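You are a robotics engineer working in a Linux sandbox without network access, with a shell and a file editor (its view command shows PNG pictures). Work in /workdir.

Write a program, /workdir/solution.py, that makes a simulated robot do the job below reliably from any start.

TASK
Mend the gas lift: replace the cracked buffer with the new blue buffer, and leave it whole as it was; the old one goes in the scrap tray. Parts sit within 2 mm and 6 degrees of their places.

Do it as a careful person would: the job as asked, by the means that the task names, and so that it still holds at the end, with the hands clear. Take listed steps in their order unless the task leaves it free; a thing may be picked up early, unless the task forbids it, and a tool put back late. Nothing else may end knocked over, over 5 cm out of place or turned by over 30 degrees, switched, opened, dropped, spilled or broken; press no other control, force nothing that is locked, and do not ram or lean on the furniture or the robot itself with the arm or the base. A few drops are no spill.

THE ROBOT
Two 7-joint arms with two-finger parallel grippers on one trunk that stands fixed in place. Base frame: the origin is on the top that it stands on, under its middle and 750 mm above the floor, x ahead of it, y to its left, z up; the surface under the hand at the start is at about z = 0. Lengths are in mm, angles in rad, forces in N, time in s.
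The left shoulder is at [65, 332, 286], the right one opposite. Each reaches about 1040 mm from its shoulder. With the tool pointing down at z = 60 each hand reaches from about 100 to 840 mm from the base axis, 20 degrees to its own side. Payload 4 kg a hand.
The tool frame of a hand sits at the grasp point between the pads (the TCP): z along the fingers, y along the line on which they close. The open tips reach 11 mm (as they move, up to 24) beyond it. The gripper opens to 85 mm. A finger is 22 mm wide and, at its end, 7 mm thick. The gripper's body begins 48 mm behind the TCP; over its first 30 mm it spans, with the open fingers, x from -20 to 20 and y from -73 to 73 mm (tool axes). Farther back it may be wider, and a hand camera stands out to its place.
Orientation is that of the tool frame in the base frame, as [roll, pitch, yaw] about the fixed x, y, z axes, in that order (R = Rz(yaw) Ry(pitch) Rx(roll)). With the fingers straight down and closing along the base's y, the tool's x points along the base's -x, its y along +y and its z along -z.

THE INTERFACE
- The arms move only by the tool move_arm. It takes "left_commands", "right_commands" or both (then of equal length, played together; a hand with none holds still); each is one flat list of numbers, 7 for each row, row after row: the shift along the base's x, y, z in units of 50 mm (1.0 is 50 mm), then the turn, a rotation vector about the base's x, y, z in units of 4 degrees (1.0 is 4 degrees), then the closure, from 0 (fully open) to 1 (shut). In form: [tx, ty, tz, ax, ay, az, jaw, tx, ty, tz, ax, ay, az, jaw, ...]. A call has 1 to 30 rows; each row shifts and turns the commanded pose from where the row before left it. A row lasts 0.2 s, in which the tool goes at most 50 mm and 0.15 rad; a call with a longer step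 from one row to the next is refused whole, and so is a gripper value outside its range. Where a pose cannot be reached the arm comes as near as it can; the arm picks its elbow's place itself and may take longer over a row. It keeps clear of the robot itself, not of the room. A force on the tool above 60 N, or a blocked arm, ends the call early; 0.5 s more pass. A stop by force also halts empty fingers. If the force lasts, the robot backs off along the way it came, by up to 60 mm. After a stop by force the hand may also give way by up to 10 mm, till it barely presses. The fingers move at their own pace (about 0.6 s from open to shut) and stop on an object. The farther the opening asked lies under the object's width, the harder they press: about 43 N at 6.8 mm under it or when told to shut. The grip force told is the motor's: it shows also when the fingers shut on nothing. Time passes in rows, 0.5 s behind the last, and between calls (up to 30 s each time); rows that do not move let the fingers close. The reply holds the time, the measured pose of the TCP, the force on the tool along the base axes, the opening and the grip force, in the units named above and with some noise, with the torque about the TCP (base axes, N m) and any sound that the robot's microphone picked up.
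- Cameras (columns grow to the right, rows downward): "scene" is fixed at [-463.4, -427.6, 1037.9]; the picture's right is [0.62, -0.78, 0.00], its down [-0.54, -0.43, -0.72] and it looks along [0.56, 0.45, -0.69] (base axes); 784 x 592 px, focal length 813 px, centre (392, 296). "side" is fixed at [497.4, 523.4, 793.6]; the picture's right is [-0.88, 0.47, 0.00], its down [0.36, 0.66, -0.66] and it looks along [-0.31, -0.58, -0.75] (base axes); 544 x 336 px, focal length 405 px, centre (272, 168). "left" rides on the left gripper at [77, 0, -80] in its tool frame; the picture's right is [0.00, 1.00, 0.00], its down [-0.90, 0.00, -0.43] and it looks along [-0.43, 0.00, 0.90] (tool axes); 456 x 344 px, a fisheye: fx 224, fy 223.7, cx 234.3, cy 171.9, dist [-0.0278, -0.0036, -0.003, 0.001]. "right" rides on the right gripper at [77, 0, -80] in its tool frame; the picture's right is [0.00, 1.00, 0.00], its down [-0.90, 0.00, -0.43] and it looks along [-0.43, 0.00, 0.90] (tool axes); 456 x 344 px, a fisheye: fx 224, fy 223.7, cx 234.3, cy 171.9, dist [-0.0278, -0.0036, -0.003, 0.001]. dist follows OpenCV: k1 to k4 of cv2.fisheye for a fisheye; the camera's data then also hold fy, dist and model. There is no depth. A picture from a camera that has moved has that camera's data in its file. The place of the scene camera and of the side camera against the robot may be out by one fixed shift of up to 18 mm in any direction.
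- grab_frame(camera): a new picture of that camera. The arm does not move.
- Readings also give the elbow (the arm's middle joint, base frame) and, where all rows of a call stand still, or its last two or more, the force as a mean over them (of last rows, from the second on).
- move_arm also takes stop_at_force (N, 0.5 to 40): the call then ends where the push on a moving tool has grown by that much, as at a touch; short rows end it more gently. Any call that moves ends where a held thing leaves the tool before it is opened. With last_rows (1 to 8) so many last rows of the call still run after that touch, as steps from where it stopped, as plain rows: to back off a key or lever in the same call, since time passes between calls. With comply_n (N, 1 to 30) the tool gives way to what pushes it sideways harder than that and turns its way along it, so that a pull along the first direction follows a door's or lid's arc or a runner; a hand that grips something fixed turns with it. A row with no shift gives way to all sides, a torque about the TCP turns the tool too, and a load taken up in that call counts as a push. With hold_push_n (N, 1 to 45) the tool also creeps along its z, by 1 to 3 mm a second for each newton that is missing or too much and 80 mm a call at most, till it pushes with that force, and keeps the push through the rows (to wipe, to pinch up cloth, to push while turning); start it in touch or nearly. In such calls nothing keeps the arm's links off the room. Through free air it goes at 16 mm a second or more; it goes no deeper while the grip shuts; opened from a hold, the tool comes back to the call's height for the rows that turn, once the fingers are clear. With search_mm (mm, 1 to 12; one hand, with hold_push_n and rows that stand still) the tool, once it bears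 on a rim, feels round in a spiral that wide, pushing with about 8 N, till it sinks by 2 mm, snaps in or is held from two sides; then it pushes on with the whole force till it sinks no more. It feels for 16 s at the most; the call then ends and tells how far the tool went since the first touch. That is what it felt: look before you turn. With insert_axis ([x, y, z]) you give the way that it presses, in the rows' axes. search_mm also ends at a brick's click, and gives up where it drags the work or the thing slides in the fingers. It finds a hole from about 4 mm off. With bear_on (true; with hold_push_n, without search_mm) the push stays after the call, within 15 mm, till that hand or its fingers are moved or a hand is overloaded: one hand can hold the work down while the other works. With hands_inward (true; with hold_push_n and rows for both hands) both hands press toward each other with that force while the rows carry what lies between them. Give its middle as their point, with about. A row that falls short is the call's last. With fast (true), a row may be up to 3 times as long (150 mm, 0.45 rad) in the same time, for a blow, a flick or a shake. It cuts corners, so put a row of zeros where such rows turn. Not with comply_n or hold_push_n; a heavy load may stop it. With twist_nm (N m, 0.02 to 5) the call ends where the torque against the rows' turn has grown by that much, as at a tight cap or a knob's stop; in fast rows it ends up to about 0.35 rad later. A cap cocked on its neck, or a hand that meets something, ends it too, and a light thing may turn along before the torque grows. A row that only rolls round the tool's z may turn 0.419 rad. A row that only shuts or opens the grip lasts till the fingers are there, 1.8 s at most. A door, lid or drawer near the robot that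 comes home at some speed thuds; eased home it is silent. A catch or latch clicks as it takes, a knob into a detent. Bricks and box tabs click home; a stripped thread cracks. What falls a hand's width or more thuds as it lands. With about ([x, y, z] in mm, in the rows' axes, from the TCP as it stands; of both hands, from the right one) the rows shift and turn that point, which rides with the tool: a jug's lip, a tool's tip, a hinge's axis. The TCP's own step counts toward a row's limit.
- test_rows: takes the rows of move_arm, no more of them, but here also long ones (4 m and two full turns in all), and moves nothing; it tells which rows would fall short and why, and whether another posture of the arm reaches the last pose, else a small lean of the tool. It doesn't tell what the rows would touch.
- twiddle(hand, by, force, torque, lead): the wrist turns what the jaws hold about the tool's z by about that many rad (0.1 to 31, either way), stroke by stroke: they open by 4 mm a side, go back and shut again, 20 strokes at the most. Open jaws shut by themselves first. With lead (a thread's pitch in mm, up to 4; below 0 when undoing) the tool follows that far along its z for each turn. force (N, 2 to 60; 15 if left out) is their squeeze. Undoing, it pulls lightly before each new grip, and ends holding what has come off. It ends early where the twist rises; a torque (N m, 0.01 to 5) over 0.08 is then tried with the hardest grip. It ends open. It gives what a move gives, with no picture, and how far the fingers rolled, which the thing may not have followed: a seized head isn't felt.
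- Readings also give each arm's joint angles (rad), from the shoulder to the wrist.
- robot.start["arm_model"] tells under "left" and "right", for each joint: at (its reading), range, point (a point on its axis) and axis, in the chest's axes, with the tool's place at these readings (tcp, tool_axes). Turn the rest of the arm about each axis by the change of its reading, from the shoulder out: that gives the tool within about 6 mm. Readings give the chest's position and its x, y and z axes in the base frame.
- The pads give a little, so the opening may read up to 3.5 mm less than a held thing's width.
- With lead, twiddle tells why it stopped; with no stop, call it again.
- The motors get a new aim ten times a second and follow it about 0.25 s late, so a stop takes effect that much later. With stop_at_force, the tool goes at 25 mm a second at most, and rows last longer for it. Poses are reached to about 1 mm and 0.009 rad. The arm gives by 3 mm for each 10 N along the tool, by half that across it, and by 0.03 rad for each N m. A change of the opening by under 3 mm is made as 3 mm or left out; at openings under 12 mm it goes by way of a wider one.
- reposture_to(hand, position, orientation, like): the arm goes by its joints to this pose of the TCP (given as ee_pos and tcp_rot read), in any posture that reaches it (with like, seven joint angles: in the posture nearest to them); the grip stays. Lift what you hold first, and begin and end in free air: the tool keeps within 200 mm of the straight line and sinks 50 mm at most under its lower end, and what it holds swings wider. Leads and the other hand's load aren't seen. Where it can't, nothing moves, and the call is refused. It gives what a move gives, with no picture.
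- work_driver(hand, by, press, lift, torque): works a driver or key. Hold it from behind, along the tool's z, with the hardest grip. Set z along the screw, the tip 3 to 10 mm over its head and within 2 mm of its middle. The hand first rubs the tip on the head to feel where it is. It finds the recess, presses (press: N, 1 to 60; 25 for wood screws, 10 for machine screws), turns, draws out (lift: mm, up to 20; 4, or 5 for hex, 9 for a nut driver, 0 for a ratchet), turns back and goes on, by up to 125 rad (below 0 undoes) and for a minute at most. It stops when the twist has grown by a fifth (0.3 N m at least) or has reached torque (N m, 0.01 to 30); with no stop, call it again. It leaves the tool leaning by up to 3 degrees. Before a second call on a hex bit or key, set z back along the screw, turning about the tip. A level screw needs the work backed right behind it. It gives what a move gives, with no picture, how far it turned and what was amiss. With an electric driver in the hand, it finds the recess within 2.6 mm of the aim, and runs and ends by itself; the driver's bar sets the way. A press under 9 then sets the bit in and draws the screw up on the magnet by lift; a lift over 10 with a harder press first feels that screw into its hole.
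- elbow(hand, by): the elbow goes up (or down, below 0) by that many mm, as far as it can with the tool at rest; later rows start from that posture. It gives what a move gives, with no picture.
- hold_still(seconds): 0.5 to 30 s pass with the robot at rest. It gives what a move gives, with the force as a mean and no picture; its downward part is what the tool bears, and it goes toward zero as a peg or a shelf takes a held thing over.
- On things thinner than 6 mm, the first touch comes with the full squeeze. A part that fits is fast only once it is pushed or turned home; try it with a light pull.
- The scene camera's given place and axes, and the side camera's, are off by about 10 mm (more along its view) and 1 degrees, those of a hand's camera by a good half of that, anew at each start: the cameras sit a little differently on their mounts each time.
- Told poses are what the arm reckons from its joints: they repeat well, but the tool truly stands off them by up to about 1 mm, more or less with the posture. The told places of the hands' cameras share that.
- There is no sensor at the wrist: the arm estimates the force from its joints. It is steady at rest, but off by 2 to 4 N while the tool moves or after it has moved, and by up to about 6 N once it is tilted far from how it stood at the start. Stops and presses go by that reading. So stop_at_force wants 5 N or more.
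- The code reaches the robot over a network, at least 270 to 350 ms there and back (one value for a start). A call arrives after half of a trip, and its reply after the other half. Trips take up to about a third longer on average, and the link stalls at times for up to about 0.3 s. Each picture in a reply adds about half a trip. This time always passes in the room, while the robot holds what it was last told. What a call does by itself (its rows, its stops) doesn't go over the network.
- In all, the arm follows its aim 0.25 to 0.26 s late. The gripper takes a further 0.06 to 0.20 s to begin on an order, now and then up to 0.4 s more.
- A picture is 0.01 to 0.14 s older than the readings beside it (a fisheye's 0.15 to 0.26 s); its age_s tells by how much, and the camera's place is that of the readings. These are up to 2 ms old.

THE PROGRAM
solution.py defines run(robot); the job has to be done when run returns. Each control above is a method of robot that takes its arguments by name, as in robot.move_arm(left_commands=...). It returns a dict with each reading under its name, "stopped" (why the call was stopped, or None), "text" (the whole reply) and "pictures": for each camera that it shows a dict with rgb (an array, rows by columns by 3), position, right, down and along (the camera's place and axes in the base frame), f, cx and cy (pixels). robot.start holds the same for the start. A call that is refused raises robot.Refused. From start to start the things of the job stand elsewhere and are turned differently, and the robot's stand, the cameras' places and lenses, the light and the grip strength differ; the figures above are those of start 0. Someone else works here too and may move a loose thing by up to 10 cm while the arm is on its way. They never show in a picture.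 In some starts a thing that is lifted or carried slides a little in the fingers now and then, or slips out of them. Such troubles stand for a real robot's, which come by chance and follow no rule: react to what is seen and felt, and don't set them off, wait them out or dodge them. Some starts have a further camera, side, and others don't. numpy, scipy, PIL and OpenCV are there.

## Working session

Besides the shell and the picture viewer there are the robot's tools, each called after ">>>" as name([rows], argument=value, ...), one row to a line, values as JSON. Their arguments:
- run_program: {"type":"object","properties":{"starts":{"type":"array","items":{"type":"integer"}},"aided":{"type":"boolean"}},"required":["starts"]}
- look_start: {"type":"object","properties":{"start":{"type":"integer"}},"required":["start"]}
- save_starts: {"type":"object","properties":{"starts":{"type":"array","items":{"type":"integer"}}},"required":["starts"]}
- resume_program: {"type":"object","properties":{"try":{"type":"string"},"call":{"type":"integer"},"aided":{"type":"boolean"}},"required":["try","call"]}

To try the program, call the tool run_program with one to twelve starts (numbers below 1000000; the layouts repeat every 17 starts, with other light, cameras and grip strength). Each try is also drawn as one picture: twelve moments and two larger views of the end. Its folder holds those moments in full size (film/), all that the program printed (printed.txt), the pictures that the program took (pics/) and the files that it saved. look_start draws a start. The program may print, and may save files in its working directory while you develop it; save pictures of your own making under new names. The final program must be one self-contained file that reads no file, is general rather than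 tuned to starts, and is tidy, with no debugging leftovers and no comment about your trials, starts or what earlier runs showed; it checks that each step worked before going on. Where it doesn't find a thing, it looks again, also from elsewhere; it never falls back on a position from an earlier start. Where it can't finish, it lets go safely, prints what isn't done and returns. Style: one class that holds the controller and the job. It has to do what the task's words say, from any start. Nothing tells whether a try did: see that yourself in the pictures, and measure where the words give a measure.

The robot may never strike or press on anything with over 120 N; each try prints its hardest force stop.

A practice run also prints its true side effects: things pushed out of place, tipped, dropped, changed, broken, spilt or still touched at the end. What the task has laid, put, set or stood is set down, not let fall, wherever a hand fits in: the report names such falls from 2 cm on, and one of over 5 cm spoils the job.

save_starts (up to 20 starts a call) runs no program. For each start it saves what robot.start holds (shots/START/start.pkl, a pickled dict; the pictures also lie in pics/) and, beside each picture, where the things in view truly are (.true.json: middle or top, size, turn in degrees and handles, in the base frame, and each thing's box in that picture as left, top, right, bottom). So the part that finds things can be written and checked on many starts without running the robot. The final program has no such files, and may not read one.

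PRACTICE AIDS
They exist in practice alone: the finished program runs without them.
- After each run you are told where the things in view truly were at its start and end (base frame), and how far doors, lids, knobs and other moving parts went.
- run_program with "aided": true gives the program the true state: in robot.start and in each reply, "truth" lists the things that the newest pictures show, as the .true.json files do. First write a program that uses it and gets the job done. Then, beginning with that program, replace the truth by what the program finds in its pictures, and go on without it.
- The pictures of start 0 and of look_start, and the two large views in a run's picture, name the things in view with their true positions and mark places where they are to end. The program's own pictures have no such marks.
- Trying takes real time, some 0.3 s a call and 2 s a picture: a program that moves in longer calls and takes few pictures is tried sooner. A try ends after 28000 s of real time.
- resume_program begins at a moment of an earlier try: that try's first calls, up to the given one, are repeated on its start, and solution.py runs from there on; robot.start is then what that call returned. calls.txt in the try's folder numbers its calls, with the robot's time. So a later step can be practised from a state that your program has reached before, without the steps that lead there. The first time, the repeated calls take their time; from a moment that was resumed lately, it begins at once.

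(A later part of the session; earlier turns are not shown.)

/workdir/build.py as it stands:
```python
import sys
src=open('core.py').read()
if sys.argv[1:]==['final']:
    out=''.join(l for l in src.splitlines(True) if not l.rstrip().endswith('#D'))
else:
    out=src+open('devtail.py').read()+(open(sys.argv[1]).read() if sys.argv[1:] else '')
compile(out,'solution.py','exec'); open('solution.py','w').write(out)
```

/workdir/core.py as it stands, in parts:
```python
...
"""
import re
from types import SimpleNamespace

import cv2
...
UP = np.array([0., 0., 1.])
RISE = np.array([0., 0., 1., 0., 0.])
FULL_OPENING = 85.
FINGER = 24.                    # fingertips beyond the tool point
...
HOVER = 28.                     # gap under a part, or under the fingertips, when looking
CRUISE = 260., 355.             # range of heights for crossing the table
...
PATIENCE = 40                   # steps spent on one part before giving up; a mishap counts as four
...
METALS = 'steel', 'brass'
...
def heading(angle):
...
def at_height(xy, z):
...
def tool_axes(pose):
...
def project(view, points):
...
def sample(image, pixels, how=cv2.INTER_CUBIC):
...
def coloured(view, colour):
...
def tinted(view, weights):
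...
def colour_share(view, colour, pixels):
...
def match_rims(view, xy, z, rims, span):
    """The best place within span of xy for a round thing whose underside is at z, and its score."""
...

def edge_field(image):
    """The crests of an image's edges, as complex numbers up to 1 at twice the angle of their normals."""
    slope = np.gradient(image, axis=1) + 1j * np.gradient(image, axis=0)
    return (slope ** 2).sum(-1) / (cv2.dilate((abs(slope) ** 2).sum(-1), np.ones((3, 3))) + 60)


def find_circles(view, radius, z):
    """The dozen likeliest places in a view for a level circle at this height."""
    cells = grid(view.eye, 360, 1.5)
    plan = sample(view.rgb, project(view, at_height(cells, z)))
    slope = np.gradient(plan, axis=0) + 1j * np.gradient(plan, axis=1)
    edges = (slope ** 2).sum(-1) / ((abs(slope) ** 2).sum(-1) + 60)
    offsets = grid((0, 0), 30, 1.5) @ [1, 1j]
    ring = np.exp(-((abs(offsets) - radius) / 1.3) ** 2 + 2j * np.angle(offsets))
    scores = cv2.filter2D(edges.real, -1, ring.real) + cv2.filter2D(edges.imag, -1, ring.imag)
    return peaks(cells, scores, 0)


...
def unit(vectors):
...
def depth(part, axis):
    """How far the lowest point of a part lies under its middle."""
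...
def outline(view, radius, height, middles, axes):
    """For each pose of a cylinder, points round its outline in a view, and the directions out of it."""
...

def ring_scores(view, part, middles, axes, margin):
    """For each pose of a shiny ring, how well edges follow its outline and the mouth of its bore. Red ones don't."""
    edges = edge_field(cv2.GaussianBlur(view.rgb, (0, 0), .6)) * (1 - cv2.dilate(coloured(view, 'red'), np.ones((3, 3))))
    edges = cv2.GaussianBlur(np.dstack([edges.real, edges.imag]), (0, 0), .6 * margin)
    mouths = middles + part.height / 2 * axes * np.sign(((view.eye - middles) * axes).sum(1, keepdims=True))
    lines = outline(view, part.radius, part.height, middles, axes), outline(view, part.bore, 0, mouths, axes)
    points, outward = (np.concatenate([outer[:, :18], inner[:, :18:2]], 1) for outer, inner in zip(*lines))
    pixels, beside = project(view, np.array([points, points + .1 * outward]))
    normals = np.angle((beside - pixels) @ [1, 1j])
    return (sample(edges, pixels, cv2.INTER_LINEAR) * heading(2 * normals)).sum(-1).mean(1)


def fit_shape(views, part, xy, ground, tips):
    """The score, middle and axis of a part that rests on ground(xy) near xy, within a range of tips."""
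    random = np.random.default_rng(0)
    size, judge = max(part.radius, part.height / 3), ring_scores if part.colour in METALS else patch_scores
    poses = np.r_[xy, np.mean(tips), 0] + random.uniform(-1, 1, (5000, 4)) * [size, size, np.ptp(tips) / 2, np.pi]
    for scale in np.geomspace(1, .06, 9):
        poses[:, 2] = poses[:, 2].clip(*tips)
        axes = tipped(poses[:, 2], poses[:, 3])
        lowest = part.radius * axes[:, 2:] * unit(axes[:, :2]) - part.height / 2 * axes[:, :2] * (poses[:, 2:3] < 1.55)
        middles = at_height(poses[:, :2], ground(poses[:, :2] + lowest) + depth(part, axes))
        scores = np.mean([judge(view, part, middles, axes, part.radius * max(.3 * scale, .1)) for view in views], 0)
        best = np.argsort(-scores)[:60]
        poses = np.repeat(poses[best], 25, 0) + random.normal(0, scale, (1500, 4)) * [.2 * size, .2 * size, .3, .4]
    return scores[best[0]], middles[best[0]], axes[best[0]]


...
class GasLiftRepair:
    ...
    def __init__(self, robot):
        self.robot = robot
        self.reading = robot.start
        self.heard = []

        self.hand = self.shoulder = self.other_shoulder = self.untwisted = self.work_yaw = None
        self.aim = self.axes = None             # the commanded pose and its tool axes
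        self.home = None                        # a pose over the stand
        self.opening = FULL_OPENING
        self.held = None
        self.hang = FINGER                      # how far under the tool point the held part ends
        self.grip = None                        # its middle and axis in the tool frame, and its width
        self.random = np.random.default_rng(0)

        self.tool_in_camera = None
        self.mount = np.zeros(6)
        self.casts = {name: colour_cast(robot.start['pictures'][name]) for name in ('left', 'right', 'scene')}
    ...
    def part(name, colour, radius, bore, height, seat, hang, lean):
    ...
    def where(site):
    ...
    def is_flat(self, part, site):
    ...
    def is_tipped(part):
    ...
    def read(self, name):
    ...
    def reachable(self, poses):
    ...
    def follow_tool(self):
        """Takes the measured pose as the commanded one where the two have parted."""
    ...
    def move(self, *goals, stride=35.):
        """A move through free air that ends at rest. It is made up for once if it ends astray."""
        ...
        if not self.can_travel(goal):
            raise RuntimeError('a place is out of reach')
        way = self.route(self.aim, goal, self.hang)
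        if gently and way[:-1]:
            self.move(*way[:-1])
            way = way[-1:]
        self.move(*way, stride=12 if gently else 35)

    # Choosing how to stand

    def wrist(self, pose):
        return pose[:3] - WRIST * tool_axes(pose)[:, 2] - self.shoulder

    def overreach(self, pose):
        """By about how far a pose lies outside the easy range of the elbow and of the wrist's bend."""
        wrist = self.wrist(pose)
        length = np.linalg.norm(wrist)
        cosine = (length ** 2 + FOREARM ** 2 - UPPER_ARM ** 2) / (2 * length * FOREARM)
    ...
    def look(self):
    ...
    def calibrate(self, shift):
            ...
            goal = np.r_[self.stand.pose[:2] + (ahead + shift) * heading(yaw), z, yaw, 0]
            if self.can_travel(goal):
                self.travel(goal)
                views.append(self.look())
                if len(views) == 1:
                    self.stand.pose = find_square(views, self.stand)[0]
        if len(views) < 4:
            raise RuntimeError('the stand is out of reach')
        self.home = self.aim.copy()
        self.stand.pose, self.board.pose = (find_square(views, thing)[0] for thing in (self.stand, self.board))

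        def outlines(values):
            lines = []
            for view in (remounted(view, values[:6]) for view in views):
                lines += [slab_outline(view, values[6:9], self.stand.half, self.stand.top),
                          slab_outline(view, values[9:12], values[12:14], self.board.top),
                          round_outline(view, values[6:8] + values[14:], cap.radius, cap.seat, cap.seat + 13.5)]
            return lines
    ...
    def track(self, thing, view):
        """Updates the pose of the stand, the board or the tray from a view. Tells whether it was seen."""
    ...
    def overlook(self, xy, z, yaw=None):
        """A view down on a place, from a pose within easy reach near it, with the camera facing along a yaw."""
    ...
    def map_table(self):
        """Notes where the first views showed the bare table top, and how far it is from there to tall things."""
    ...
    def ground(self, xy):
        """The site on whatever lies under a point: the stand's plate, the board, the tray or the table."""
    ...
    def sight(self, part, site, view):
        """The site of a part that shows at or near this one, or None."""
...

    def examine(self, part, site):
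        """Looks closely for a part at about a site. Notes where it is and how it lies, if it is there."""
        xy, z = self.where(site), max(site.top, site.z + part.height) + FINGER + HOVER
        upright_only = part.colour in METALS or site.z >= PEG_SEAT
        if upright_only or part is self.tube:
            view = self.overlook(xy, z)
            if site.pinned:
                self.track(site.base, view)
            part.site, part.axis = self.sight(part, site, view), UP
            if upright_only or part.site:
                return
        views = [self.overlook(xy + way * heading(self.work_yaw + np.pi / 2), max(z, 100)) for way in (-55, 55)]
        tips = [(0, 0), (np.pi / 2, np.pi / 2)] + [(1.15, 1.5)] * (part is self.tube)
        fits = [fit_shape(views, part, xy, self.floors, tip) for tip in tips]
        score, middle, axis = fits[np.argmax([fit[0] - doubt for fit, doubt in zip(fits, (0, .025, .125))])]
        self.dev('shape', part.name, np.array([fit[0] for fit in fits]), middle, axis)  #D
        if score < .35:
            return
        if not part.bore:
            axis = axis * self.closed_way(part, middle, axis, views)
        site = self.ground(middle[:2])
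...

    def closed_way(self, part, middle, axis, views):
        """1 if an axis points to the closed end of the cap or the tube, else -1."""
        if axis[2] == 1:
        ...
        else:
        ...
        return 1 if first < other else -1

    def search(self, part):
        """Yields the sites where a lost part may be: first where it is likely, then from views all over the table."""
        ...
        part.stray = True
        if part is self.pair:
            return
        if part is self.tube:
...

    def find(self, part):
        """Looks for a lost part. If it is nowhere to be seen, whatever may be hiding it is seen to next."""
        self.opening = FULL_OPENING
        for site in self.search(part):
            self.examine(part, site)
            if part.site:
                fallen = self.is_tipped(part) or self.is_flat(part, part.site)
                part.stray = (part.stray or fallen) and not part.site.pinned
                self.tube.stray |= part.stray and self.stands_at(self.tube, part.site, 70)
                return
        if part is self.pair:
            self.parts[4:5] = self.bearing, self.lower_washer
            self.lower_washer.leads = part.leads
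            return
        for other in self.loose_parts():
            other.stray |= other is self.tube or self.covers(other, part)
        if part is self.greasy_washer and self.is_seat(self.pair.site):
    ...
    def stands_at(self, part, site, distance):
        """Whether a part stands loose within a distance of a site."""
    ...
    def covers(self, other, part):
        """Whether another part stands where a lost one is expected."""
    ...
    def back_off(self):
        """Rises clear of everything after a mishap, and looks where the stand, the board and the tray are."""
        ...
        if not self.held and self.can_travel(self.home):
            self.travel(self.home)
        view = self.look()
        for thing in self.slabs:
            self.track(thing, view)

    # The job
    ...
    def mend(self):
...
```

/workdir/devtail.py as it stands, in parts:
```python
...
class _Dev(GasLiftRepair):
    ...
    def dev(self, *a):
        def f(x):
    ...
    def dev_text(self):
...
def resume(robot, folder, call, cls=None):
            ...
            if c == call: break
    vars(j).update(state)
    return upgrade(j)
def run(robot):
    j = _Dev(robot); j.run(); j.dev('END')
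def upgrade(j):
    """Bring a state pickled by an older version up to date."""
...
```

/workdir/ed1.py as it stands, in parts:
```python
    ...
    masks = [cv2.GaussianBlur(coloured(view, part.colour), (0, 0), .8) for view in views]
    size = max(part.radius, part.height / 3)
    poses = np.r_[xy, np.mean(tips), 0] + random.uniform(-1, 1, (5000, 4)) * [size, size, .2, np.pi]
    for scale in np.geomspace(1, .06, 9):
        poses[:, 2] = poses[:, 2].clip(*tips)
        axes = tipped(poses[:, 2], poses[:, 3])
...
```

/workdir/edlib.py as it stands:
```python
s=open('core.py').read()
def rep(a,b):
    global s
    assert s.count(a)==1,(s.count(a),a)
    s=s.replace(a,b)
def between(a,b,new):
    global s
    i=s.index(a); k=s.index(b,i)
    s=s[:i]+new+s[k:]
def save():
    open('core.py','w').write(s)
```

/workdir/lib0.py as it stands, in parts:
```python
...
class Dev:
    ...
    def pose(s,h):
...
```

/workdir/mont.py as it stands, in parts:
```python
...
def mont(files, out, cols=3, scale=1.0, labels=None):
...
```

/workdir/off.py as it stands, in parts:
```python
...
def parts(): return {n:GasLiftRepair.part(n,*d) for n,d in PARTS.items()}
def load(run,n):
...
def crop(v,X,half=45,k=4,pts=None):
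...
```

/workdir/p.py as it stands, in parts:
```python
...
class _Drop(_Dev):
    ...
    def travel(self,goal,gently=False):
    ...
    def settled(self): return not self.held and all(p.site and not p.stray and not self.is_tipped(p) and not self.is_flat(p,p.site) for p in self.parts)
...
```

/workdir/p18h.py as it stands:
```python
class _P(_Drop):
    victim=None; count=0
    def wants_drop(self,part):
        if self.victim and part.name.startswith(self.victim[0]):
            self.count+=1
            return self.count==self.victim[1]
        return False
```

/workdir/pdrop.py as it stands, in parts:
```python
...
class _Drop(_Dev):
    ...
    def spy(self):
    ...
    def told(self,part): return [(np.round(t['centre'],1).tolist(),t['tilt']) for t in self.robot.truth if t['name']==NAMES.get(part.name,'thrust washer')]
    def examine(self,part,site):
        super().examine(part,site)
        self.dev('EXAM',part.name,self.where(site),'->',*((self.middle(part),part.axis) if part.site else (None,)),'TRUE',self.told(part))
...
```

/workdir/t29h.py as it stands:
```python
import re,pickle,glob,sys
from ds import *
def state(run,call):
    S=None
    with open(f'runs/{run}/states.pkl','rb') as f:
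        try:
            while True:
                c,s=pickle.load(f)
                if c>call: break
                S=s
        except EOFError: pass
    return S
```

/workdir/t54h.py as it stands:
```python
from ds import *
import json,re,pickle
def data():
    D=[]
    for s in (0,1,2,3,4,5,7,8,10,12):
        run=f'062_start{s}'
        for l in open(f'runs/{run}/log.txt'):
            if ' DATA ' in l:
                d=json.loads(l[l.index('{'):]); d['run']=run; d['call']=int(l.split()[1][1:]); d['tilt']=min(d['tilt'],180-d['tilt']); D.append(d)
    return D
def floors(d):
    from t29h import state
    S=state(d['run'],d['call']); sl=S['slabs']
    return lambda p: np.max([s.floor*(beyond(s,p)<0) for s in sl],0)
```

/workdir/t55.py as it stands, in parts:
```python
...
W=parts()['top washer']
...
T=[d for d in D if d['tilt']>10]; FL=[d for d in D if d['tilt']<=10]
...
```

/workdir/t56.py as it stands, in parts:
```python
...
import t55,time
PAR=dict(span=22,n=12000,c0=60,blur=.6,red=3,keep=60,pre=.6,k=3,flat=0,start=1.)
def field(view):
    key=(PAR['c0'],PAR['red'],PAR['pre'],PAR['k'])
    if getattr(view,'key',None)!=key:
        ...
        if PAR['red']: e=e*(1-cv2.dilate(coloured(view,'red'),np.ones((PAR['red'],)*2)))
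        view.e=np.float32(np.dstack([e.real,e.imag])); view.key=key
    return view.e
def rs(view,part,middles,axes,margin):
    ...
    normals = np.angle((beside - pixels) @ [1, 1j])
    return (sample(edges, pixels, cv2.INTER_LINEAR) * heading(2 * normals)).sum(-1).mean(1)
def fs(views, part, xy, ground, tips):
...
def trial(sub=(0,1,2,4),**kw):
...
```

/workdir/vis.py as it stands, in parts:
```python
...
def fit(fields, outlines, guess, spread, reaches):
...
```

View /workdir/v/a.png

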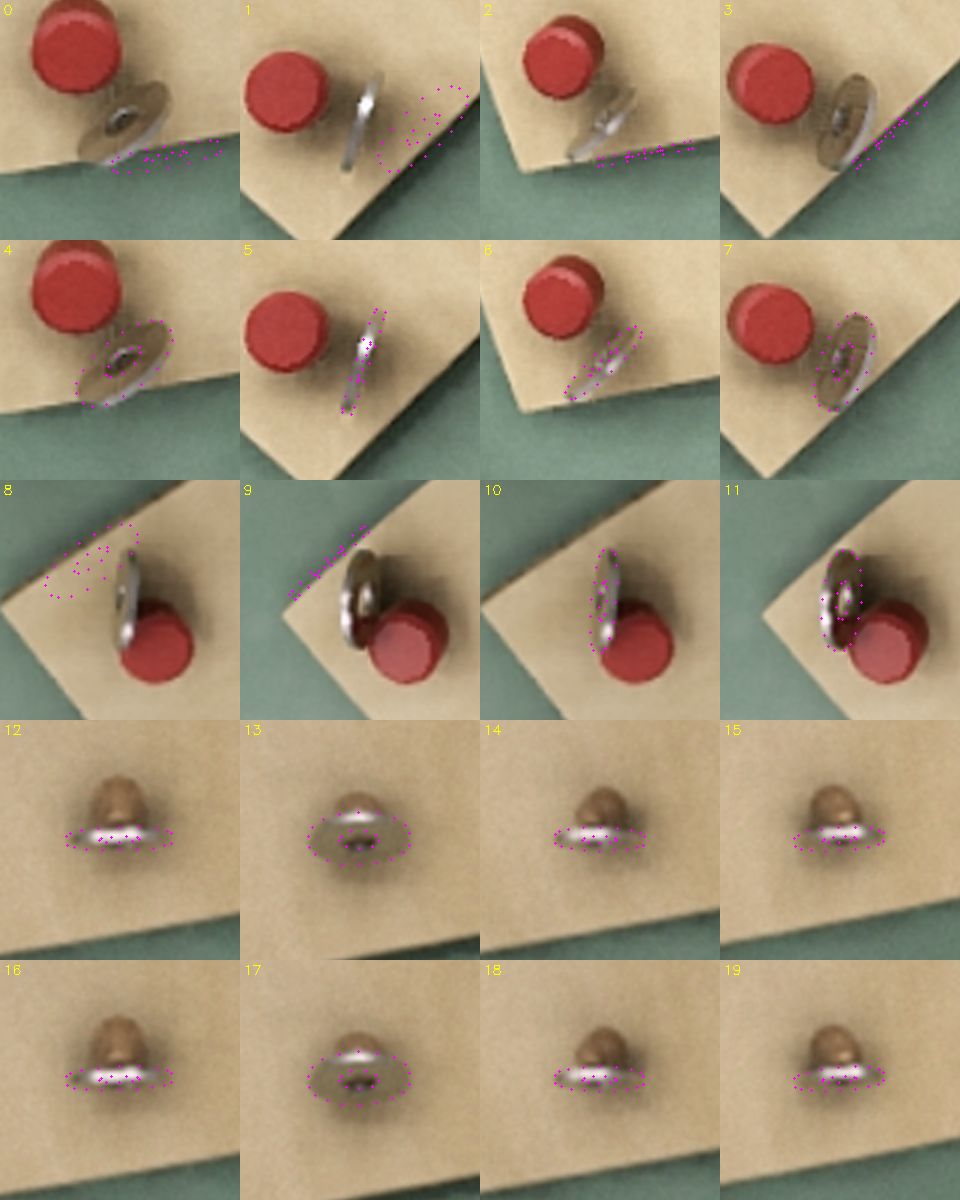

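```bash
cd /workdir && sed -i 's/    return (sample(edges, pixels, cv2.INTER_LINEAR) \* heading(2 \* normals)).sum(-1).mean(1)/    h=heading(2*normals); h=h-PAR["cen"]*h.mean(1,keepdims=True)\n    return (sample(edges, pixels, cv2.INTER_LINEAR) * h).sum(-1).mean(1)/; s/^PAR=dict(/PAR=dict(cen=1,/' t56.py && cat > t58.py <<'E'
from t56 import *
PAR.update(c0=200,keep=150)
trial(); trial(cen=.6); trial(cen=.8); trial(c0=60); trial(c0=60,cen=.7); trial(blur=.4); trial(blur=.4,cen=.7);trial(red=0); trial(pre=0); trial(sub=(0,2,4)); trial(sub=(1,2,4)); trial(sub=(2,4))
E
python3 t58.py 2>&1 | sed 's/np.float64//g'
```

```text
(0, 1, 2, 4) {} ok 12 min ok 0.21 bad [(7, (0.17)), (11, (0.13)), (14, (0.15))] 13s
(0, 1, 2, 4) {'cen': 0.6} ok 12 min ok 0.24 bad [(7, (0.18)), (11, (0.12)), (14, (0.15))] 13s
(0, 1, 2, 4) {'cen': 0.8} ok 12 min ok 0.23 bad [(7, (0.17)), (11, (0.13)), (14, (0.15))] 13s
(0, 1, 2, 4) {'c0': 60} ok 11 min ok 0.33 bad [(4, (0.21)), (7, (0.24)), (11, (0.15)), (14, (0.19))] 14s
(0, 1, 2, 4) {'c0': 60, 'cen': 0.7} ok 12 min ok 0.28 bad [(7, (0.24)), (11, (0.15)), (14, (0.19))] 13s
(0, 1, 2, 4) {'blur': 0.4} ok 11 min ok 0.33 bad [(4, (0.17)), (7, (0.19)), (11, (0.14)), (14, (0.17))] 13s
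(0, 1, 2, 4) {'blur': 0.4, 'cen': 0.7} ok 12 min ok 0.28 bad [(7, (0.2)), (11, (0.14)), (14, (0.17))] 13s
(0, 1, 2, 4) {'red': 0} ok 12 min ok 0.21 bad [(7, (0.17)), (11, (0.2)), (14, (0.23))] 13s
(0, 1, 2, 4) {'pre': 0} ok 12 min ok 0.21 bad [(7, (0.16)), (11, (0.11)), (14, (0.14))] 12s
(0, 2, 4) {} ok 11 min ok 0.19 bad [(3, (0.18)), (4, (0.16)), (7, (0.17)), (14, (0.15))] 10s
(1, 2, 4) {} ok 12 min ok 0.22 bad [(7, (0.19)), (11, (0.12)), (14, (0.15))] 10s
(2, 4) {} ok 12 min ok 0.16 bad [(4, (0.18)), (7, (0.19)), (14, (0.15))] 7s
```

```bash
cd /workdir && cat > t59.py <<'E'
from t56 import *
for kw in (dict(c0=200,cen=.7,blur=.6),dict(c0=200,cen=.7,blur=.4),dict(c0=60,cen=.7,blur=.4),dict(c0=400,cen=.6,blur=.4)):
  PAR.update(keep=150,**kw); out=[]
  for d,sub in ((T[11],(0,1,2,4)),(extra,(0,4)),(T[7],(0,1,2,4)),(T[4],(0,1,2,4)),(T[3],(0,1,2,4))):
    V=[d['V'][k] for k in sub]
    PAR.update(span=22,start=1,n=12000); bad=fs(V,W,d['xy'],d['F'],(.3,np.pi/2))
    PAR.update(span=22,start=.5,n=30000); b2=fs(V,W,d['xy'],d['F'],(.3,np.pi/2))
    t=np.radians(d['tilt']); PAR.update(span=1.5,start=.3,n=3000); good=fs(V,W,d['c'][:2],d['F'],(t-.1,min(t+.1,np.pi/2)))
    out.append('%.2f(%.0f) %.2f(%.0f) T%.2f'%(bad[0],np.linalg.norm(bad[1]-d['c']),b2[0],np.linalg.norm(b2[1]-d['c']),good[0]))
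  print(kw,' | '.join(out))
E
python3 t59.py
```

```text
{'c0': 200, 'cen': 0.7, 'blur': 0.6} 0.13(29) 0.15(0) T0.15 | 0.15(8) 0.15(8) T0.16 | 0.18(4) 0.18(3) T0.19 | 0.23(1) 0.23(1) T0.23 | 0.29(1) 0.29(1) T0.29
{'c0': 200, 'cen': 0.7, 'blur': 0.4} 0.14(29) 0.18(1) T0.18 | 0.17(8) 0.19(1) T0.19 | 0.20(3) 0.20(4) T0.21 | 0.28(1) 0.28(1) T0.28 | 0.35(1) 0.34(1) T0.35
{'c0': 60, 'cen': 0.7, 'blur': 0.4} 0.16(30) 0.16(6) T0.21 | 0.22(8) 0.22(8) T0.21 | 0.26(6) 0.26(6) T0.27 | 0.33(1) 0.34(1) T0.33 | 0.39(1) 0.39(1) T0.39
{'c0': 400, 'cen': 0.6, 'blur': 0.4} 0.15(1) 0.16(1) T0.16 | 0.18(1) 0.18(1) T0.18 | 0.18(1) 0.18(1) T0.18 | 0.24(1) 0.24(1) T0.24 | 0.30(1) 0.30(1) T0.30
```

```bash
cd /workdir && cat > t60.py <<'E'
from t56 import *
from t29h import state
PAR.update(keep=60,c0=400,cen=.6,blur=.4)
for sub in ((0,1,2,4),(0,2,4),(1,2,4)):
    trial(sub=sub); 
trial(keep=150); trial(n=5000); trial(n=20000,keep=150,sub=(0,2,4))
for d in T:
    v=d['V'][0]; xy,s=match_rims(v,d['c'][:2],9,W.rims,7.8); print(d['tilt'],round(s,2),xy-d['c'][:2],round(colour_share(v,'steel',project(v,W.face+at_height(xy,9))),2),end=' | ')
print()
neg=[];neg2=[]
for d in FL:
    if np.linalg.norm(d['xy']-d['c'][:2])>35: continue
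    away=d['xy']+18*unit(d['xy']-d['c'][:2])
    s,m,a=fs([d['V'][k] for k in (0,1,2,4)],W,away,d['F'],(.3,np.pi/2)); neg.append((s,np.linalg.norm(m-d['c'])))
neg=np.array(neg); print(neg[np.argsort(neg[:,0])].T)
E
python3 t60.py 2>&1 | sed 's/np.float64//g; s/np.float32//g'
```

```text
(0, 1, 2, 4) {} ok 15 min ok 0.15 bad [] 13s
(0, 2, 4) {} ok 14 min ok 0.18 bad [(7, (0.15))] 10s
(1, 2, 4) {} ok 14 min ok 0.18 bad [(11, (0.12))] 9s
(0, 1, 2, 4) {'keep': 150} ok 15 min ok 0.15 bad [] 13s
(0, 1, 2, 4) {'n': 5000} ok 15 min ok 0.16 bad [] 9s
(0, 2, 4) {'n': 20000, 'keep': 150} ok 14 min ok 0.18 bad [(7, (0.15))] 14s
58 0.19 [ 3.05 -1.25] 0.02 | 22 0.25 [3.4  0.05] 0.67 | 45 0.39 [-3.7  -2.75] 1.0 | 48 0.21 [-0.65 -2.2 ] 0.0 | 53 0.22 [-1.8   3.65] 0.03 | 23 0.52 [0.25 2.35] 1.0 | 22 0.4 [1.75 1.2 ] 1.0 | 60 0.19 [-0.3  1.2] 0.06 | 32 0.67 [ 1.55 -1.8 ] 1.0 | 34 0.52 [1.95 1.75] 1.0 | 21 0.6 [0.25 1.95] 1.0 | 90 0.19 [-8.4 -8.6] 0.0 | 46 0.42 [2.5  0.05] 1.0 | 45 0.36 [2.7  2.15] 1.0 | 
[[ 0.05  0.07  0.09  0.09  0.09  0.09  0.1   0.11  0.11  0.11  0.11  0.12  0.12  0.12  0.12  0.12  0.12  0.12  0.12  0.12  0.13  0.13  0.13  0.13  0.14  0.15  0.16]
 [28.36 27.58  4.07 47.02 54.76 24.03 50.98 60.99 24.53 25.31 62.08 24.6  22.26 35.97 60.7  61.56 61.97 65.41 64.36 54.25 56.42 62.72 56.41 56.73 60.13 41.49  6.7 ]]
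```

```bash
cd /workdir && cat > t61.py <<'E'
from t56 import *
PAR.update(keep=60,c0=400,cen=.6,blur=.4,n=5000)
neg=[]
for d in FL:
    if np.linalg.norm(d['xy']-d['c'][:2])>35: continue
    away=d['xy']+18*unit(d['xy']-d['c'][:2]); V=[d['V'][k] for k in (0,1,2,4)]
    s,m,a=fs(V,W,away,d['F'],(.3,np.pi/2))
    if np.linalg.norm(m-d['c'])>12: neg.append((s,m,a,V))
neg.sort(key=lambda n:-n[0]); ims=[]
for s,m,a,V in neg[:8]:
    print(round(s,2),a,np.array([rs(v,W,m[None],a[None],1.3)[0] for v in V]))
    for v in V: ims.append(crop(v,m,36,2,np.r_[outline(v,13,2,m[None],a[None])[0][0][:18],outline(v,5,0,m[None],a[None])[0][0][:18:2]]))
mont(ims,'v/a.png',8)
E
python3 t61.py
```

```text
0.15 [0.48 0.76 0.45] [0.15 0.08 0.21 0.16]
0.14 [ 0.91 -0.01  0.41] [0.11 0.05 0.2  0.19]
0.13 [ 0.69 -0.71  0.13] [0.12 0.21 0.12 0.07]
0.13 [-0.02  0.98  0.17] [0.2  0.19 0.08 0.05]
0.13 [-0.01  0.98  0.18] [0.2  0.19 0.09 0.04]
0.13 [-0.79  0.6   0.14] [0.18 0.18 0.09 0.07]
0.13 [0.84 0.01 0.55] [0.17 0.07 0.09 0.18]
0.12 [-0.61 -0.6   0.52] [0.17 0.07 0.15 0.1 ]
```

View /workdir/v/a.png

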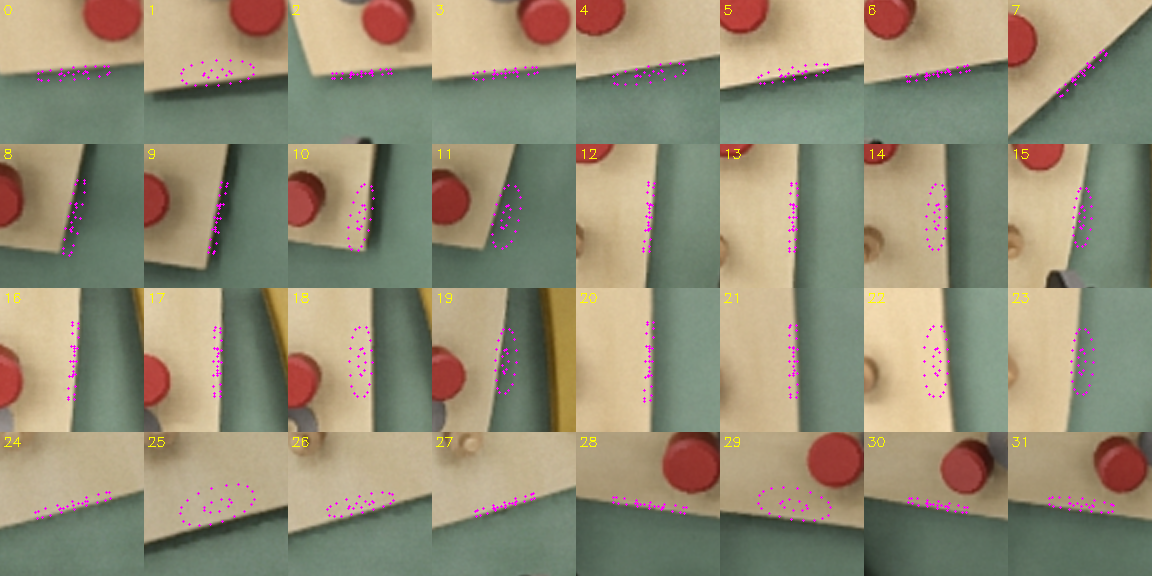

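```bash
cd /workdir && python3 - <<'E'
s=open('t56.py').read()
s=s.replace("        view.e=np","""        w=tinted(view,(1,-1,0)); k9=np.ones((PAR['m'],)*2); e=e*~((cv2.dilate(w,k9)>12)&(cv2.erode(w,k9)<-6))
        view.e=np""").replace("PAR=dict(","PAR=dict(m=9,").replace("key=(PAR['c0'],","key=(PAR['m'],PAR['c0'],")
open('t56.py','w').write(s)
E
cat > t62.py <<'E'
from t56 import *
def negs(sub=(0,1,2,4),**kw):
    old=dict(PAR); PAR.update(kw); neg=[]
    for d in FL:
        if np.linalg.norm(d['xy']-d['c'][:2])>35: continue
        away=d['xy']+18*unit(d['xy']-d['c'][:2]); V=[d['V'][k] for k in sub]
        s,m,a=fs(V,W,away,d['F'],(.3,np.pi/2))
        if np.linalg.norm(m-d['c'])>12: neg.append(s)
    PAR.update(old); print('   neg',np.sort(neg)[-6:])
PAR.update(keep=60,c0=400,cen=.6,blur=.4,n=5000)
if __name__=='__main__':
  for kw in (dict(),dict(cen=0),dict(cen=0,m=13),dict(cen=.3,m=13),dict(cen=.6,m=13),dict(cen=.3,m=13,c0=800)):
    trial(**kw); negs(**kw)
E
python3 t62.py 2>&1 | sed 's/np.float64//g; s/np.float32//g'
```

```text
(0, 1, 2, 4) {} ok 15 min ok 0.14 bad [] 13s
   neg [0.11 0.12 0.12 0.12 0.12 0.15]
(0, 1, 2, 4) {'cen': 0} ok 15 min ok 0.16 bad [] 11s
   neg [0.14 0.14 0.15 0.16 0.16 0.16]
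(0, 1, 2, 4) {'cen': 0, 'm': 13} ok 15 min ok 0.14 bad [] 12s
   neg [0.12 0.14 0.14 0.15 0.16 0.16]
(0, 1, 2, 4) {'cen': 0.3, 'm': 13} ok 15 min ok 0.13 bad [] 12s
   neg [0.12 0.12 0.12 0.12 0.12 0.15]
(0, 1, 2, 4) {'cen': 0.6, 'm': 13} ok 14 min ok 0.12 bad [(14, (0.13))] 11s
   neg [0.11 0.12 0.12 0.12 0.12 0.15]
(0, 1, 2, 4) {'cen': 0.3, 'm': 13, 'c0': 800} ok 15 min ok 0.11 bad [] 12s
   neg [0.09 0.09 0.09 0.1  0.1  0.12]
```

```bash
cd /workdir && cat > t63.py <<'E'
from t62 import *
PAR.update(m=1)
for kw in (dict(k=1),dict(k=1,c0=800),dict(k=1,c0=800,pre=0),dict(k=3,pre=0,c0=600),dict(k=1,c0=1500,pre=0)):
    trial(**kw); negs(**kw)
E
python3 t63.py 2>&1 | sed 's/np.float64//g; s/np.float32//g'
```

```text
(0, 1, 2, 4) {'k': 1} ok 14 min ok 0.23 bad [(11, (0.18))] 10s
   neg [0.18 0.18 0.18 0.19 0.2  0.21]
(0, 1, 2, 4) {'k': 1, 'c0': 800} ok 15 min ok 0.16 bad [] 9s
   neg [0.15 0.15 0.16 0.16 0.17 0.18]
(0, 1, 2, 4) {'k': 1, 'c0': 800, 'pre': 0} ok 15 min ok 0.18 bad [] 10s
   neg [0.15 0.15 0.15 0.16 0.17 0.18]
(0, 1, 2, 4) {'k': 3, 'pre': 0, 'c0': 600} ok 15 min ok 0.15 bad [] 11s
   neg [0.11 0.12 0.12 0.12 0.13 0.14]
(0, 1, 2, 4) {'k': 1, 'c0': 1500, 'pre': 0} ok 14 min ok 0.14 bad [(11, (0.12))] 10s
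   neg [0.13 0.13 0.14 0.14 0.15 0.15]
```

```bash
cd /workdir && cat > e4.py <<'E'
from edlib import *
between('def edge_field(','def find_circles(','''def edge_field(image, noise):
    """The crests of an image's edges, as complex numbers up to 1 at twice the angle of their normals."""
    slope = np.gradient(image, axis=0) + 1j * np.gradient(image, axis=1)
    return (slope ** 2).sum(-1) / (cv2.dilate((abs(slope) ** 2).sum(-1), np.ones((3, 3))) + noise)


''')
rep('''    plan = sample(view.rgb, project(view, at_height(cells, z)))
    slope = np.gradient(plan, axis=0) + 1j * np.gradient(plan, axis=1)
    edges = (slope ** 2).sum(-1) / ((abs(slope) ** 2).sum(-1) + 60)
''','''    edges = edge_field(sample(view.rgb, project(view, at_height(cells, z))), 60)
''')
between('def ring_scores(','def fit_shape(','''def ring_scores(view, part, middles, axes, margin):
    """For each pose of a shiny ring, how well edges follow its outline and the mouth of its bore.

    The red cap's edges don't count, and one straight edge that runs along a ring seen edge-on counts for less.
    """
    edges = edge_field(view.rgb, 600) * (1 - cv2.dilate(coloured(view, 'red'), np.ones((3, 3))))
    edges = cv2.GaussianBlur(np.dstack([edges.real, edges.imag]), (0, 0), .4 * margin)
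    mouths = middles + part.height / 2 * axes * np.sign(((view.eye - middles) * axes).sum(1, keepdims=True))
    lines = outline(view, part.radius, part.height, middles, axes), outline(view, part.bore, 0, mouths, axes)
    points, outward = (np.concatenate([outer[:, :18], inner[:, :18:2]], 1) for outer, inner in zip(*lines))
    pixels, beside = project(view, np.array([points, points + .1 * outward]))
    expected = heading(2 * np.angle((beside - pixels) @ [1j, 1]))
    expected -= .6 * expected.mean(1, keepdims=True)
    return (sample(edges, pixels, cv2.INTER_LINEAR) * expected).sum(-1).mean(1)


''')
rep('''    size, judge = max(part.radius, part.height / 3), ring_scores if part.colour in METALS else patch_scores
    poses = np.r_[xy, np.mean(tips), 0] + random.uniform(-1, 1, (5000, 4)) * [size, size, np.ptp(tips) / 2, np.pi]
''','''    size = max(part.radius, part.height / 3)
    judge, span = (ring_scores, 22) if part.colour in METALS else (patch_scores, size)
    poses = np.r_[xy, np.mean(tips), 0] + random.uniform(-1, 1, (6000, 4)) * [span, span, np.ptp(tips) / 2, np.pi]
''')
between('    def examine(','    def closed_way(','''    def examine(self, part, site, least):
        """Looks closely for a part at about a site. Notes where it is and how it lies, if it scores least there."""
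        xy, z = self.where(site), max(site.top, site.z + part.height) + FINGER + HOVER
        metal, upright_only, views = part.colour in METALS, site.z > 50 or part is self.pair, []
        if upright_only or metal or part is self.tube:
            views = [self.overlook(xy, z)]
            if site.pinned:
                self.track(site.base, views[0])
            part.site, part.axis = self.sight(part, site, views[0]), UP
            if upright_only or part.site and not self.is_flat(part, site):
                return
        views = views * metal + [self.overlook(xy + 55 * heading(self.work_yaw + side * np.pi / 2), max(z, 100))
                                 for side in ((-1, 0, 1) if metal else (-1, 1))]
        tips = [(0, 0), (.3 if metal else np.pi / 2, np.pi / 2)] + [(1.15, 1.5)] * (part is self.tube)
        fits = [fit_shape(views, part, xy, self.floors, tip) for tip in tips]
        score, middle, axis = fits[np.argmax([fit[0] - doubt for fit, doubt in zip(fits, (0, .025, .125))])]
        self.dev('shape', part.name, np.array([fit[0] for fit in fits]), middle, axis)  #D
        site = self.ground(middle[:2])
        if metal and axis[2] == 1:
            part.site = part.site or self.sight(part, site, views[0])
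        elif score > least:
            part.axis = axis if part.bore else axis * self.closed_way(part, middle, axis, views)
            part.site = self.site(site.base, middle[:2], middle[2] - depth(part, axis), site.top)

''')
save()
E
python3 e4.py && cat > t64.py <<'E'
from t54h import *
import core, core_v11
W=parts()['top washer']; D=data(); R=[]
for d in D:
    V=[load(d['run'],d['first']+k) for k in (0,1,2,4)]; F=floors(d); c=np.array(d['centre']); xy=np.array(d['xy'])
    if np.linalg.norm(xy-c[:2])>30: continue
    f=[fit_shape(V,W,xy,F,t) for t in ((0,0),(.3,np.pi/2))]
    R.append((d['tilt'],np.linalg.norm(xy-c[:2]),f[0][0],f[1][0],np.linalg.norm(f[0][1]-c),np.linalg.norm(f[1][1]-c),np.degrees(np.arccos(f[1][2][2]))))
R=np.array(R); print(R[np.lexsort((R[:,1],R[:,0]))])
E
python3 t64.py
```

```text
[[ 0.    4.16  0.08  0.08  1.18  4.08 17.19]
 [ 0.   13.38  0.11  0.1   1.59  4.16 17.19]
 [ 0.   13.38  0.12  0.11  1.34  4.15 17.19]
 [ 0.   17.14  0.4   0.31  0.44  3.95 17.19]
 [ 0.   20.3   0.27  0.25  0.75  3.99 17.19]
 [ 0.   20.67  0.41  0.35  1.01  3.81 17.19]
 [ 0.   20.67  0.34  0.28  0.7   3.83 17.19]
 [ 0.   20.91  0.35  0.3   1.2   3.86 17.19]
 [ 0.   21.48  0.4   0.34  0.7   3.99 17.19]
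 [ 0.   21.5   0.37  0.32  0.11  3.82 17.19]
 [ 0.   21.75  0.37  0.32  0.44  3.86 17.19]
 [ 0.   21.88  0.28  0.25  0.72  3.95 17.19]
 [ 0.   22.02  0.37  0.3   0.52  3.96 17.19]
 [ 0.   22.17  0.27  0.25  1.32  4.27 17.19]
 [ 0.   22.35  0.33  0.28  0.27  3.97 17.19]
 [ 0.   22.78  0.37  0.29  0.68  4.09 17.19]
 [ 0.   22.92  0.4   0.31  0.28  3.91 17.19]
 [ 0.   23.33  0.29  0.23  0.31  3.83 17.19]
 [ 0.   23.43  0.37  0.33  0.78  3.94 17.19]
 [ 0.   23.5   0.29  0.23  0.52  4.05 17.19]
 [ 0.   23.52  0.28  0.23  1.22  3.82 17.19]
 [ 0.   23.67  0.27  0.27  0.89  4.03 17.19]
 [ 0.   24.02  0.38  0.3   0.95  4.14 17.19]
 [ 0.   24.96  0.4   0.34  0.18  3.88 17.19]
 [ 0.   25.53  0.08  0.26 25.45  3.9  17.19]
 [21.   18.06  0.28  0.44  5.14  0.93 26.75]
 [22.   18.29  0.23  0.35  5.21  0.83 26.68]
 [22.   18.45  0.12  0.25  5.02  1.43 27.84]
 [23.   16.5   0.26  0.43  5.25  0.82 26.84]
 [32.   17.56  0.24  0.43  7.44  1.71 39.47]
 [34.   15.73  0.21  0.39  7.43  0.66 37.13]
 [45.    9.42  0.2   0.33  9.57  0.53 46.65]
 [45.   10.42  0.11  0.3   9.77  0.51 46.89]
 [46.    8.39  0.17  0.32  9.37  0.88 47.43]
 [48.    7.99  0.12  0.27 10.02  0.65 47.76]
 [53.    7.85  0.09  0.22 10.32  0.64 51.61]
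 [58.    6.19  0.1   0.26 11.01  0.76 57.29]
 [60.    6.8   0.1   0.16 11.    0.97 58.32]
 [90.   19.28  0.09  0.15 25.97  0.71 88.6 ]]
```

```bash
cd /workdir && cat > e5.py <<'E'
from edlib import *
between('''        """Looks for a lost part. If it is nowhere''','''        if part is self.pair:
            self.parts[4:5]''','''        """Looks for a lost part. If it is nowhere to be seen, whatever may be hiding it is seen to next.

        A ring on edge mirrors what is round it and shows only faintly, so that is believed as a last resort only.
        """
        self.opening, metal = FULL_OPENING, part.colour in METALS
        last_resort = part.leads[:1] * (metal and part.effort < PATIENCE / 2)
        for site, least in chain(zip(self.search(part), repeat(.2 if metal else .35)), zip(last_resort, [.135])):
            self.examine(part, site, least)
            if part.site:
                fallen = self.is_tipped(part) or self.is_flat(part, part.site)
                part.stray = (part.stray or fallen) and not part.site.pinned
                self.tube.stray |= part.stray and self.stands_at(self.tube, part.site, 70)
                return
''')
rep('import re\n','import re\nfrom itertools import chain, repeat\n')
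save()
E
python3 e5.py; sed -i 's/def examine(self,part,site):/def examine(self,part,site,least):/; s/super().examine(part,site)/super().examine(part,site,least)/' pdrop.py
grep -n STEP runs/061_start55/log.txt | awk '{print $2,$5,$6}' | tr '\n' ';' | cut -c1-900; echo; grep -n STEP runs/061_start63/log.txt | awk '{print $2,$5}' | tr '\n' ';' | cut -c1-200;  echo; grep -n STEP runs/061_start64/log.txt | awk '{print $2,$5}' | tr '\n' ';' | cut -c1-200
cat > p21.py <<'E'
def run(robot):
    j=resume(robot,'061_start55',CALL,_P); j.spy()
    def q(t): j.dev(t,j.aim,np.array(j.read('joint angles')),np.array(j.read('elbow')),np.array(j.read('ee_pos')))
    q('now'); j.back_off(); q('home')
    for k in range(2):
        j.reading=j.robot.elbow(hand=j.hand,by=300); j.dev_text(); q('elbow')
    j.move(j.aim+90*RISE); q('up')
    try:
        j.reading=j.robot.reposture_to(hand=j.hand,position=j.read('ee_pos'),orientation=j.read('tcp_rot'),like=[0.977, 0.223, 0.632, 1.784, -0.143, 1.182, 0.939]); j.dev_text()
    except robot.Refused as e: j.dev('REF',e)
    q('reposture'); j.move(j.home); q('home')
E
```

```text
c34 cap ;c51 top washer;c68 tube ;c86 tube ;c103 upper washer;c107 bearing on;c127 bearing on;c131 bearing ;c139 lower washer;c184 tube ;c189 tube ;c207 tube ;c211 bearing ;c224 lower washer;c231 bearing ;c235 lower washer;c280 tube ;c285 tube ;c302 tube ;c306 bearing ;c323 bearing ;c327 lower washer;c376 tube ;c381 tube ;c399 tube ;c403 lower washer;c448 tube ;c453 tube ;c471 tube ;c475 lower washer;c532 tube ;c537 tube ;c551 tube ;c558 tube ;c570 tube ;c589 tube ;c593 lower washer;c642 tube ;c647 tube ;c688 tube ;c693 tube ;c734 tube ;c739 tube ;c780 tube ;c785 tube ;c826 tube ;c831 tube ;c872 tube ;

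c34 new;c50 new;c67 new;c75 cap;c92 top;c109 tube;c128 tube;c146 upper;c191 tube;c196 tube;c213 tube;c217 bearing;c221 cap;c238 cap;c246 upper;c291 tube;c296 tube;c313 tube;c317 bearing;c321 upper;c36

c35 cap;c52 top;c70 top;c115 top;c120 top;c169 top;c174 top;c219 top;c224 top;c269 top;c274 top;c319 top;c324 top;c369 top;c374 top;c419 top;c424 top;c479 top;c484 top;c533 top;c538 top;c587 top;
```

```bash
cd /workdir && sed -i 's/CALL/376/' p21.py && cat pdrop.py p18h.py p21.py > p.py; python3 build.py p.py
```

```text
(no output)
```

>>> resume_program(try="061_start55", call=376, aided=true)

```text
start 55: the program ran to its end; ended at 655 s after 10 calls; force stops 0; side effects: none; picture: runs/063_start55/film.png
truly, at the start (base frame, mm): gas lift stand middle [389.0, -167.0, 105.0], turned -33.0 degrees; blue buffer middle [472.0, -416.0, 18.0], turned -71.0 degrees; outer tube middle [389.0, -167.0, 130.0], turned -33.0 degrees; thrust washer middle [389.0, -167.0, 197.0], turned -33.0 degrees; retaining cap middle [389.0, -167.0, 206.0], turned -33.0 degrees; scrap top [203.0, -123.0, 4.0], turned -38.0 degrees; gas lift leaflet middle [525.0, 16.0, 133.0], turned -43.0 degrees
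truly, at the end (base frame, mm): gas lift stand middle [389.0, -167.0, 105.0], turned -33.0 degrees; blue buffer middle [469.0, -416.0, 18.0], turned -72.0 degrees; thrust washer middle [520.0, -386.0, 18.0], turned -25.0 degrees; ball bearing middle [384.0, -348.0, 12.0], turned -49.0 degrees; thrust washer middle [566.0, -337.0, 24.0], turned -58.0 degrees; outer tube middle [290.0, -445.0, 66.0], turned -45.0 degrees; thrust washer middle [438.0, -311.0, 19.0], turned -34.0 degrees; retaining cap middle [566.0, -339.0, 16.0], turned -34.0 degrees; cracked buffer middle [390.0, -167.0, 171.0], turned -33.0 degrees; scrap top [203.0, -123.0, 4.0], turned -38.0 degrees; gas lift leaflet middle [525.0, 16.0, 133.0], turned -43.0 degrees; scrap tray middle [203.0, -123.0, 15.0], turned -38.0 degrees; peg board middle [482.0, -351.0, 13.0], turned -46.0 degrees
```

```bash
cd /workdir && grep -v track runs/063_start55/log.txt | cut -c1-250
```

```text
632 c376 p0 now [454.66 -136.13 280.00 -1.90 0.00] [2.77 -0.86 1.49 1.57 0.86 1.64 -0.00] [358.10 -434.20 563.90] [454.30 -136.20 280.00]
639 c381 p1 home [394.00 -160.00 265.00 -1.90 0.00] [2.64 -0.82 1.39 1.80 0.81 1.55 -0.12] [330.90 -467.00 577.20] [394.10 -159.30 265.00]
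643 c382 p1 TEXT right hand out of reach, approached as far as the arm can: row 1
643 c382 p1 elbow [394.00 -160.00 265.00 -1.90 0.00] [2.82 -0.29 2.20 1.79 0.25 1.19 0.55] [173.10 -350.90 691.20] [394.30 -159.40 264.70]
644 c383 p1 TEXT right hand out of reach, approached as far as the arm can: row 1
644 c383 p1 elbow [394.00 -160.00 265.00 -1.90 0.00] [3.04 -0.23 2.50 1.79 0.15 1.17 0.67] [154.90 -323.00 695.90] [394.30 -159.60 264.70]
646 c384 p1 up [394.00 -160.00 355.00 -1.90 0.00] [2.78 -0.21 2.18 1.57 0.17 1.46 0.63] [140.90 -343.90 698.90] [393.60 -159.50 354.60]
652 c385 p1 reposture [394.00 -160.00 355.00 -1.90 0.00] [0.84 0.15 0.43 1.55 -0.06 1.45 0.85] [108.10 -285.90 702.00] [393.70 -159.00 354.70]
654 c386 p1 home [393.00 -160.00 265.00 -1.90 0.00] [0.81 0.21 0.41 1.78 -0.09 1.17 0.87] [125.00 -270.10 697.00] [393.00 -159.50 264.60]
```

```bash
cd /workdir && cat > e6.py <<'E'
from edlib import *
rep('''        self.home = None                        # a pose over the stand
''','''        self.home = self.posture = None         # a pose over the stand, and the joint angles there
''')
rep("        self.home = self.aim.copy()\n","        self.home, self.posture = self.aim.copy(), self.read('joint angles')\n")
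rep('''            self.travel(self.home)
        view = self.look()
''','''            self.travel(self.home)
        if not self.held and abs(np.subtract(self.read('joint angles'), self.posture)).max() > 1:
            self.restore_posture()
        view = self.look()
''')
rep('''    # Choosing how to stand
''','''    def restore_posture(self):
        """Goes home by the joints, high over everything, so that they stand as they first did there."""
        raised, goal = (np.r_[pose[:2], CRUISE[1], pose[3:]] for pose in (self.aim, self.home))
        if not self.reachable([raised]):
            return
        self.move(raised)
        with suppress(self.robot.Refused):
            self.reading = self.robot.reposture_to(
                hand=self.hand, position=goal[:3].tolist(), like=self.posture,
                orientation=Rotation.from_matrix(tool_axes(goal)).as_euler('xyz').tolist())
            self.dev('REPOSTURED', np.array(self.read('joint angles')), np.array(self.posture))  #D
            self.aim = goal
            self.follow_tool()
            self.move(self.home)

    # Choosing how to stand
''')
rep('import re\n','import re\nfrom contextlib import suppress\n')
rep("other.stray |= other is self.tube or self.covers(other, part)","other.stray |= other is self.tube and part.effort < PATIENCE / 4 or self.covers(other, part)")
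save()
s=open('devtail.py').read()
s=s.replace("    vars(j).update(state)\n    return upgrade(j)","    vars(j).update(state)\n    if not hasattr(j,'posture'): j.posture=[eval(l,{'np':np}) for l in open(f'/workdir/runs/{folder}/poses.txt')][6][6]\n    return upgrade(j)")
open('devtail.py','w').write(s)
E
python3 e6.py
cat > p19.py <<'E'
FROM={55:('061_start55',127),63:('061_start63',146),64:('061_start64',70)}[WHICH]
def run(robot):
    j=resume(robot,*FROM,_P); j.spy(); j.victim=None; j.map_table()
    j.until=lambda: j.settled()
    try: j.mend()
    except RuntimeError as e: print(e)
    j.dev('END')
E
(cat pdrop.py p18h.py; echo WHICH=63; cat p19.py) > p.py; python3 build.py p.py
```

```text
(no output)
```

>>> resume_program(try="061_start63", call=146, aided=true)

```text
start 63: the program ran to its end; ended at 430 s after 74 calls; force stops 0; side effects: none; picture: runs/064_start63/film.png
truly, at the start (base frame, mm): gas lift stand middle [297.0, -301.0, 105.0], turned -40.0 degrees; blue buffer middle [493.0, -527.0, 18.0], turned 5.0 degrees; outer tube middle [297.0, -301.0, 130.0], turned -40.0 degrees; thrust washer middle [297.0, -301.0, 197.0], turned -40.0 degrees; retaining cap middle [297.0, -301.0, 206.0], turned -40.0 degrees; scrap top [160.0, -211.0, 4.0], turned -47.0 degrees; gas lift leaflet middle [649.0, -149.0, 133.0], turned -43.0 degrees
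truly, at the end (base frame, mm): gas lift stand middle [297.0, -301.0, 105.0], turned -40.0 degrees; blue buffer middle [535.0, -408.0, 18.0], turned 66.0 degrees; thrust washer middle [297.0, -300.0, 181.0], turned -41.0 degrees; ball bearing middle [297.0, -301.0, 185.0], turned -40.0 degrees; thrust washer middle [504.0, -478.0, 19.0], turned 37.0 degrees; outer tube middle [296.0, -98.0, 66.0], turned -40.0 degrees; thrust washer middle [454.0, -445.0, 19.0], turned -40.0 degrees; retaining cap middle [479.0, -541.0, 16.0], turned -40.0 degrees; cracked buffer middle [297.0, -301.0, 171.0], turned -40.0 degrees; scrap top [160.0, -211.0, 4.0], turned -47.0 degrees; peg board middle [457.0, -441.0, 13.0], turned -33.0 degrees; stool cover middle [709.0, -750.0, 22.0], its own corners [[610.0, -801.0, 1.0], [755.0, -813.0, 7.0], [739.0, -758.0, 60.0], [679.0, -590.0, 1.0]], 25% lying open; gas lift leaflet middle [649.0, -149.0, 133.0], turned -43.0 degrees
```

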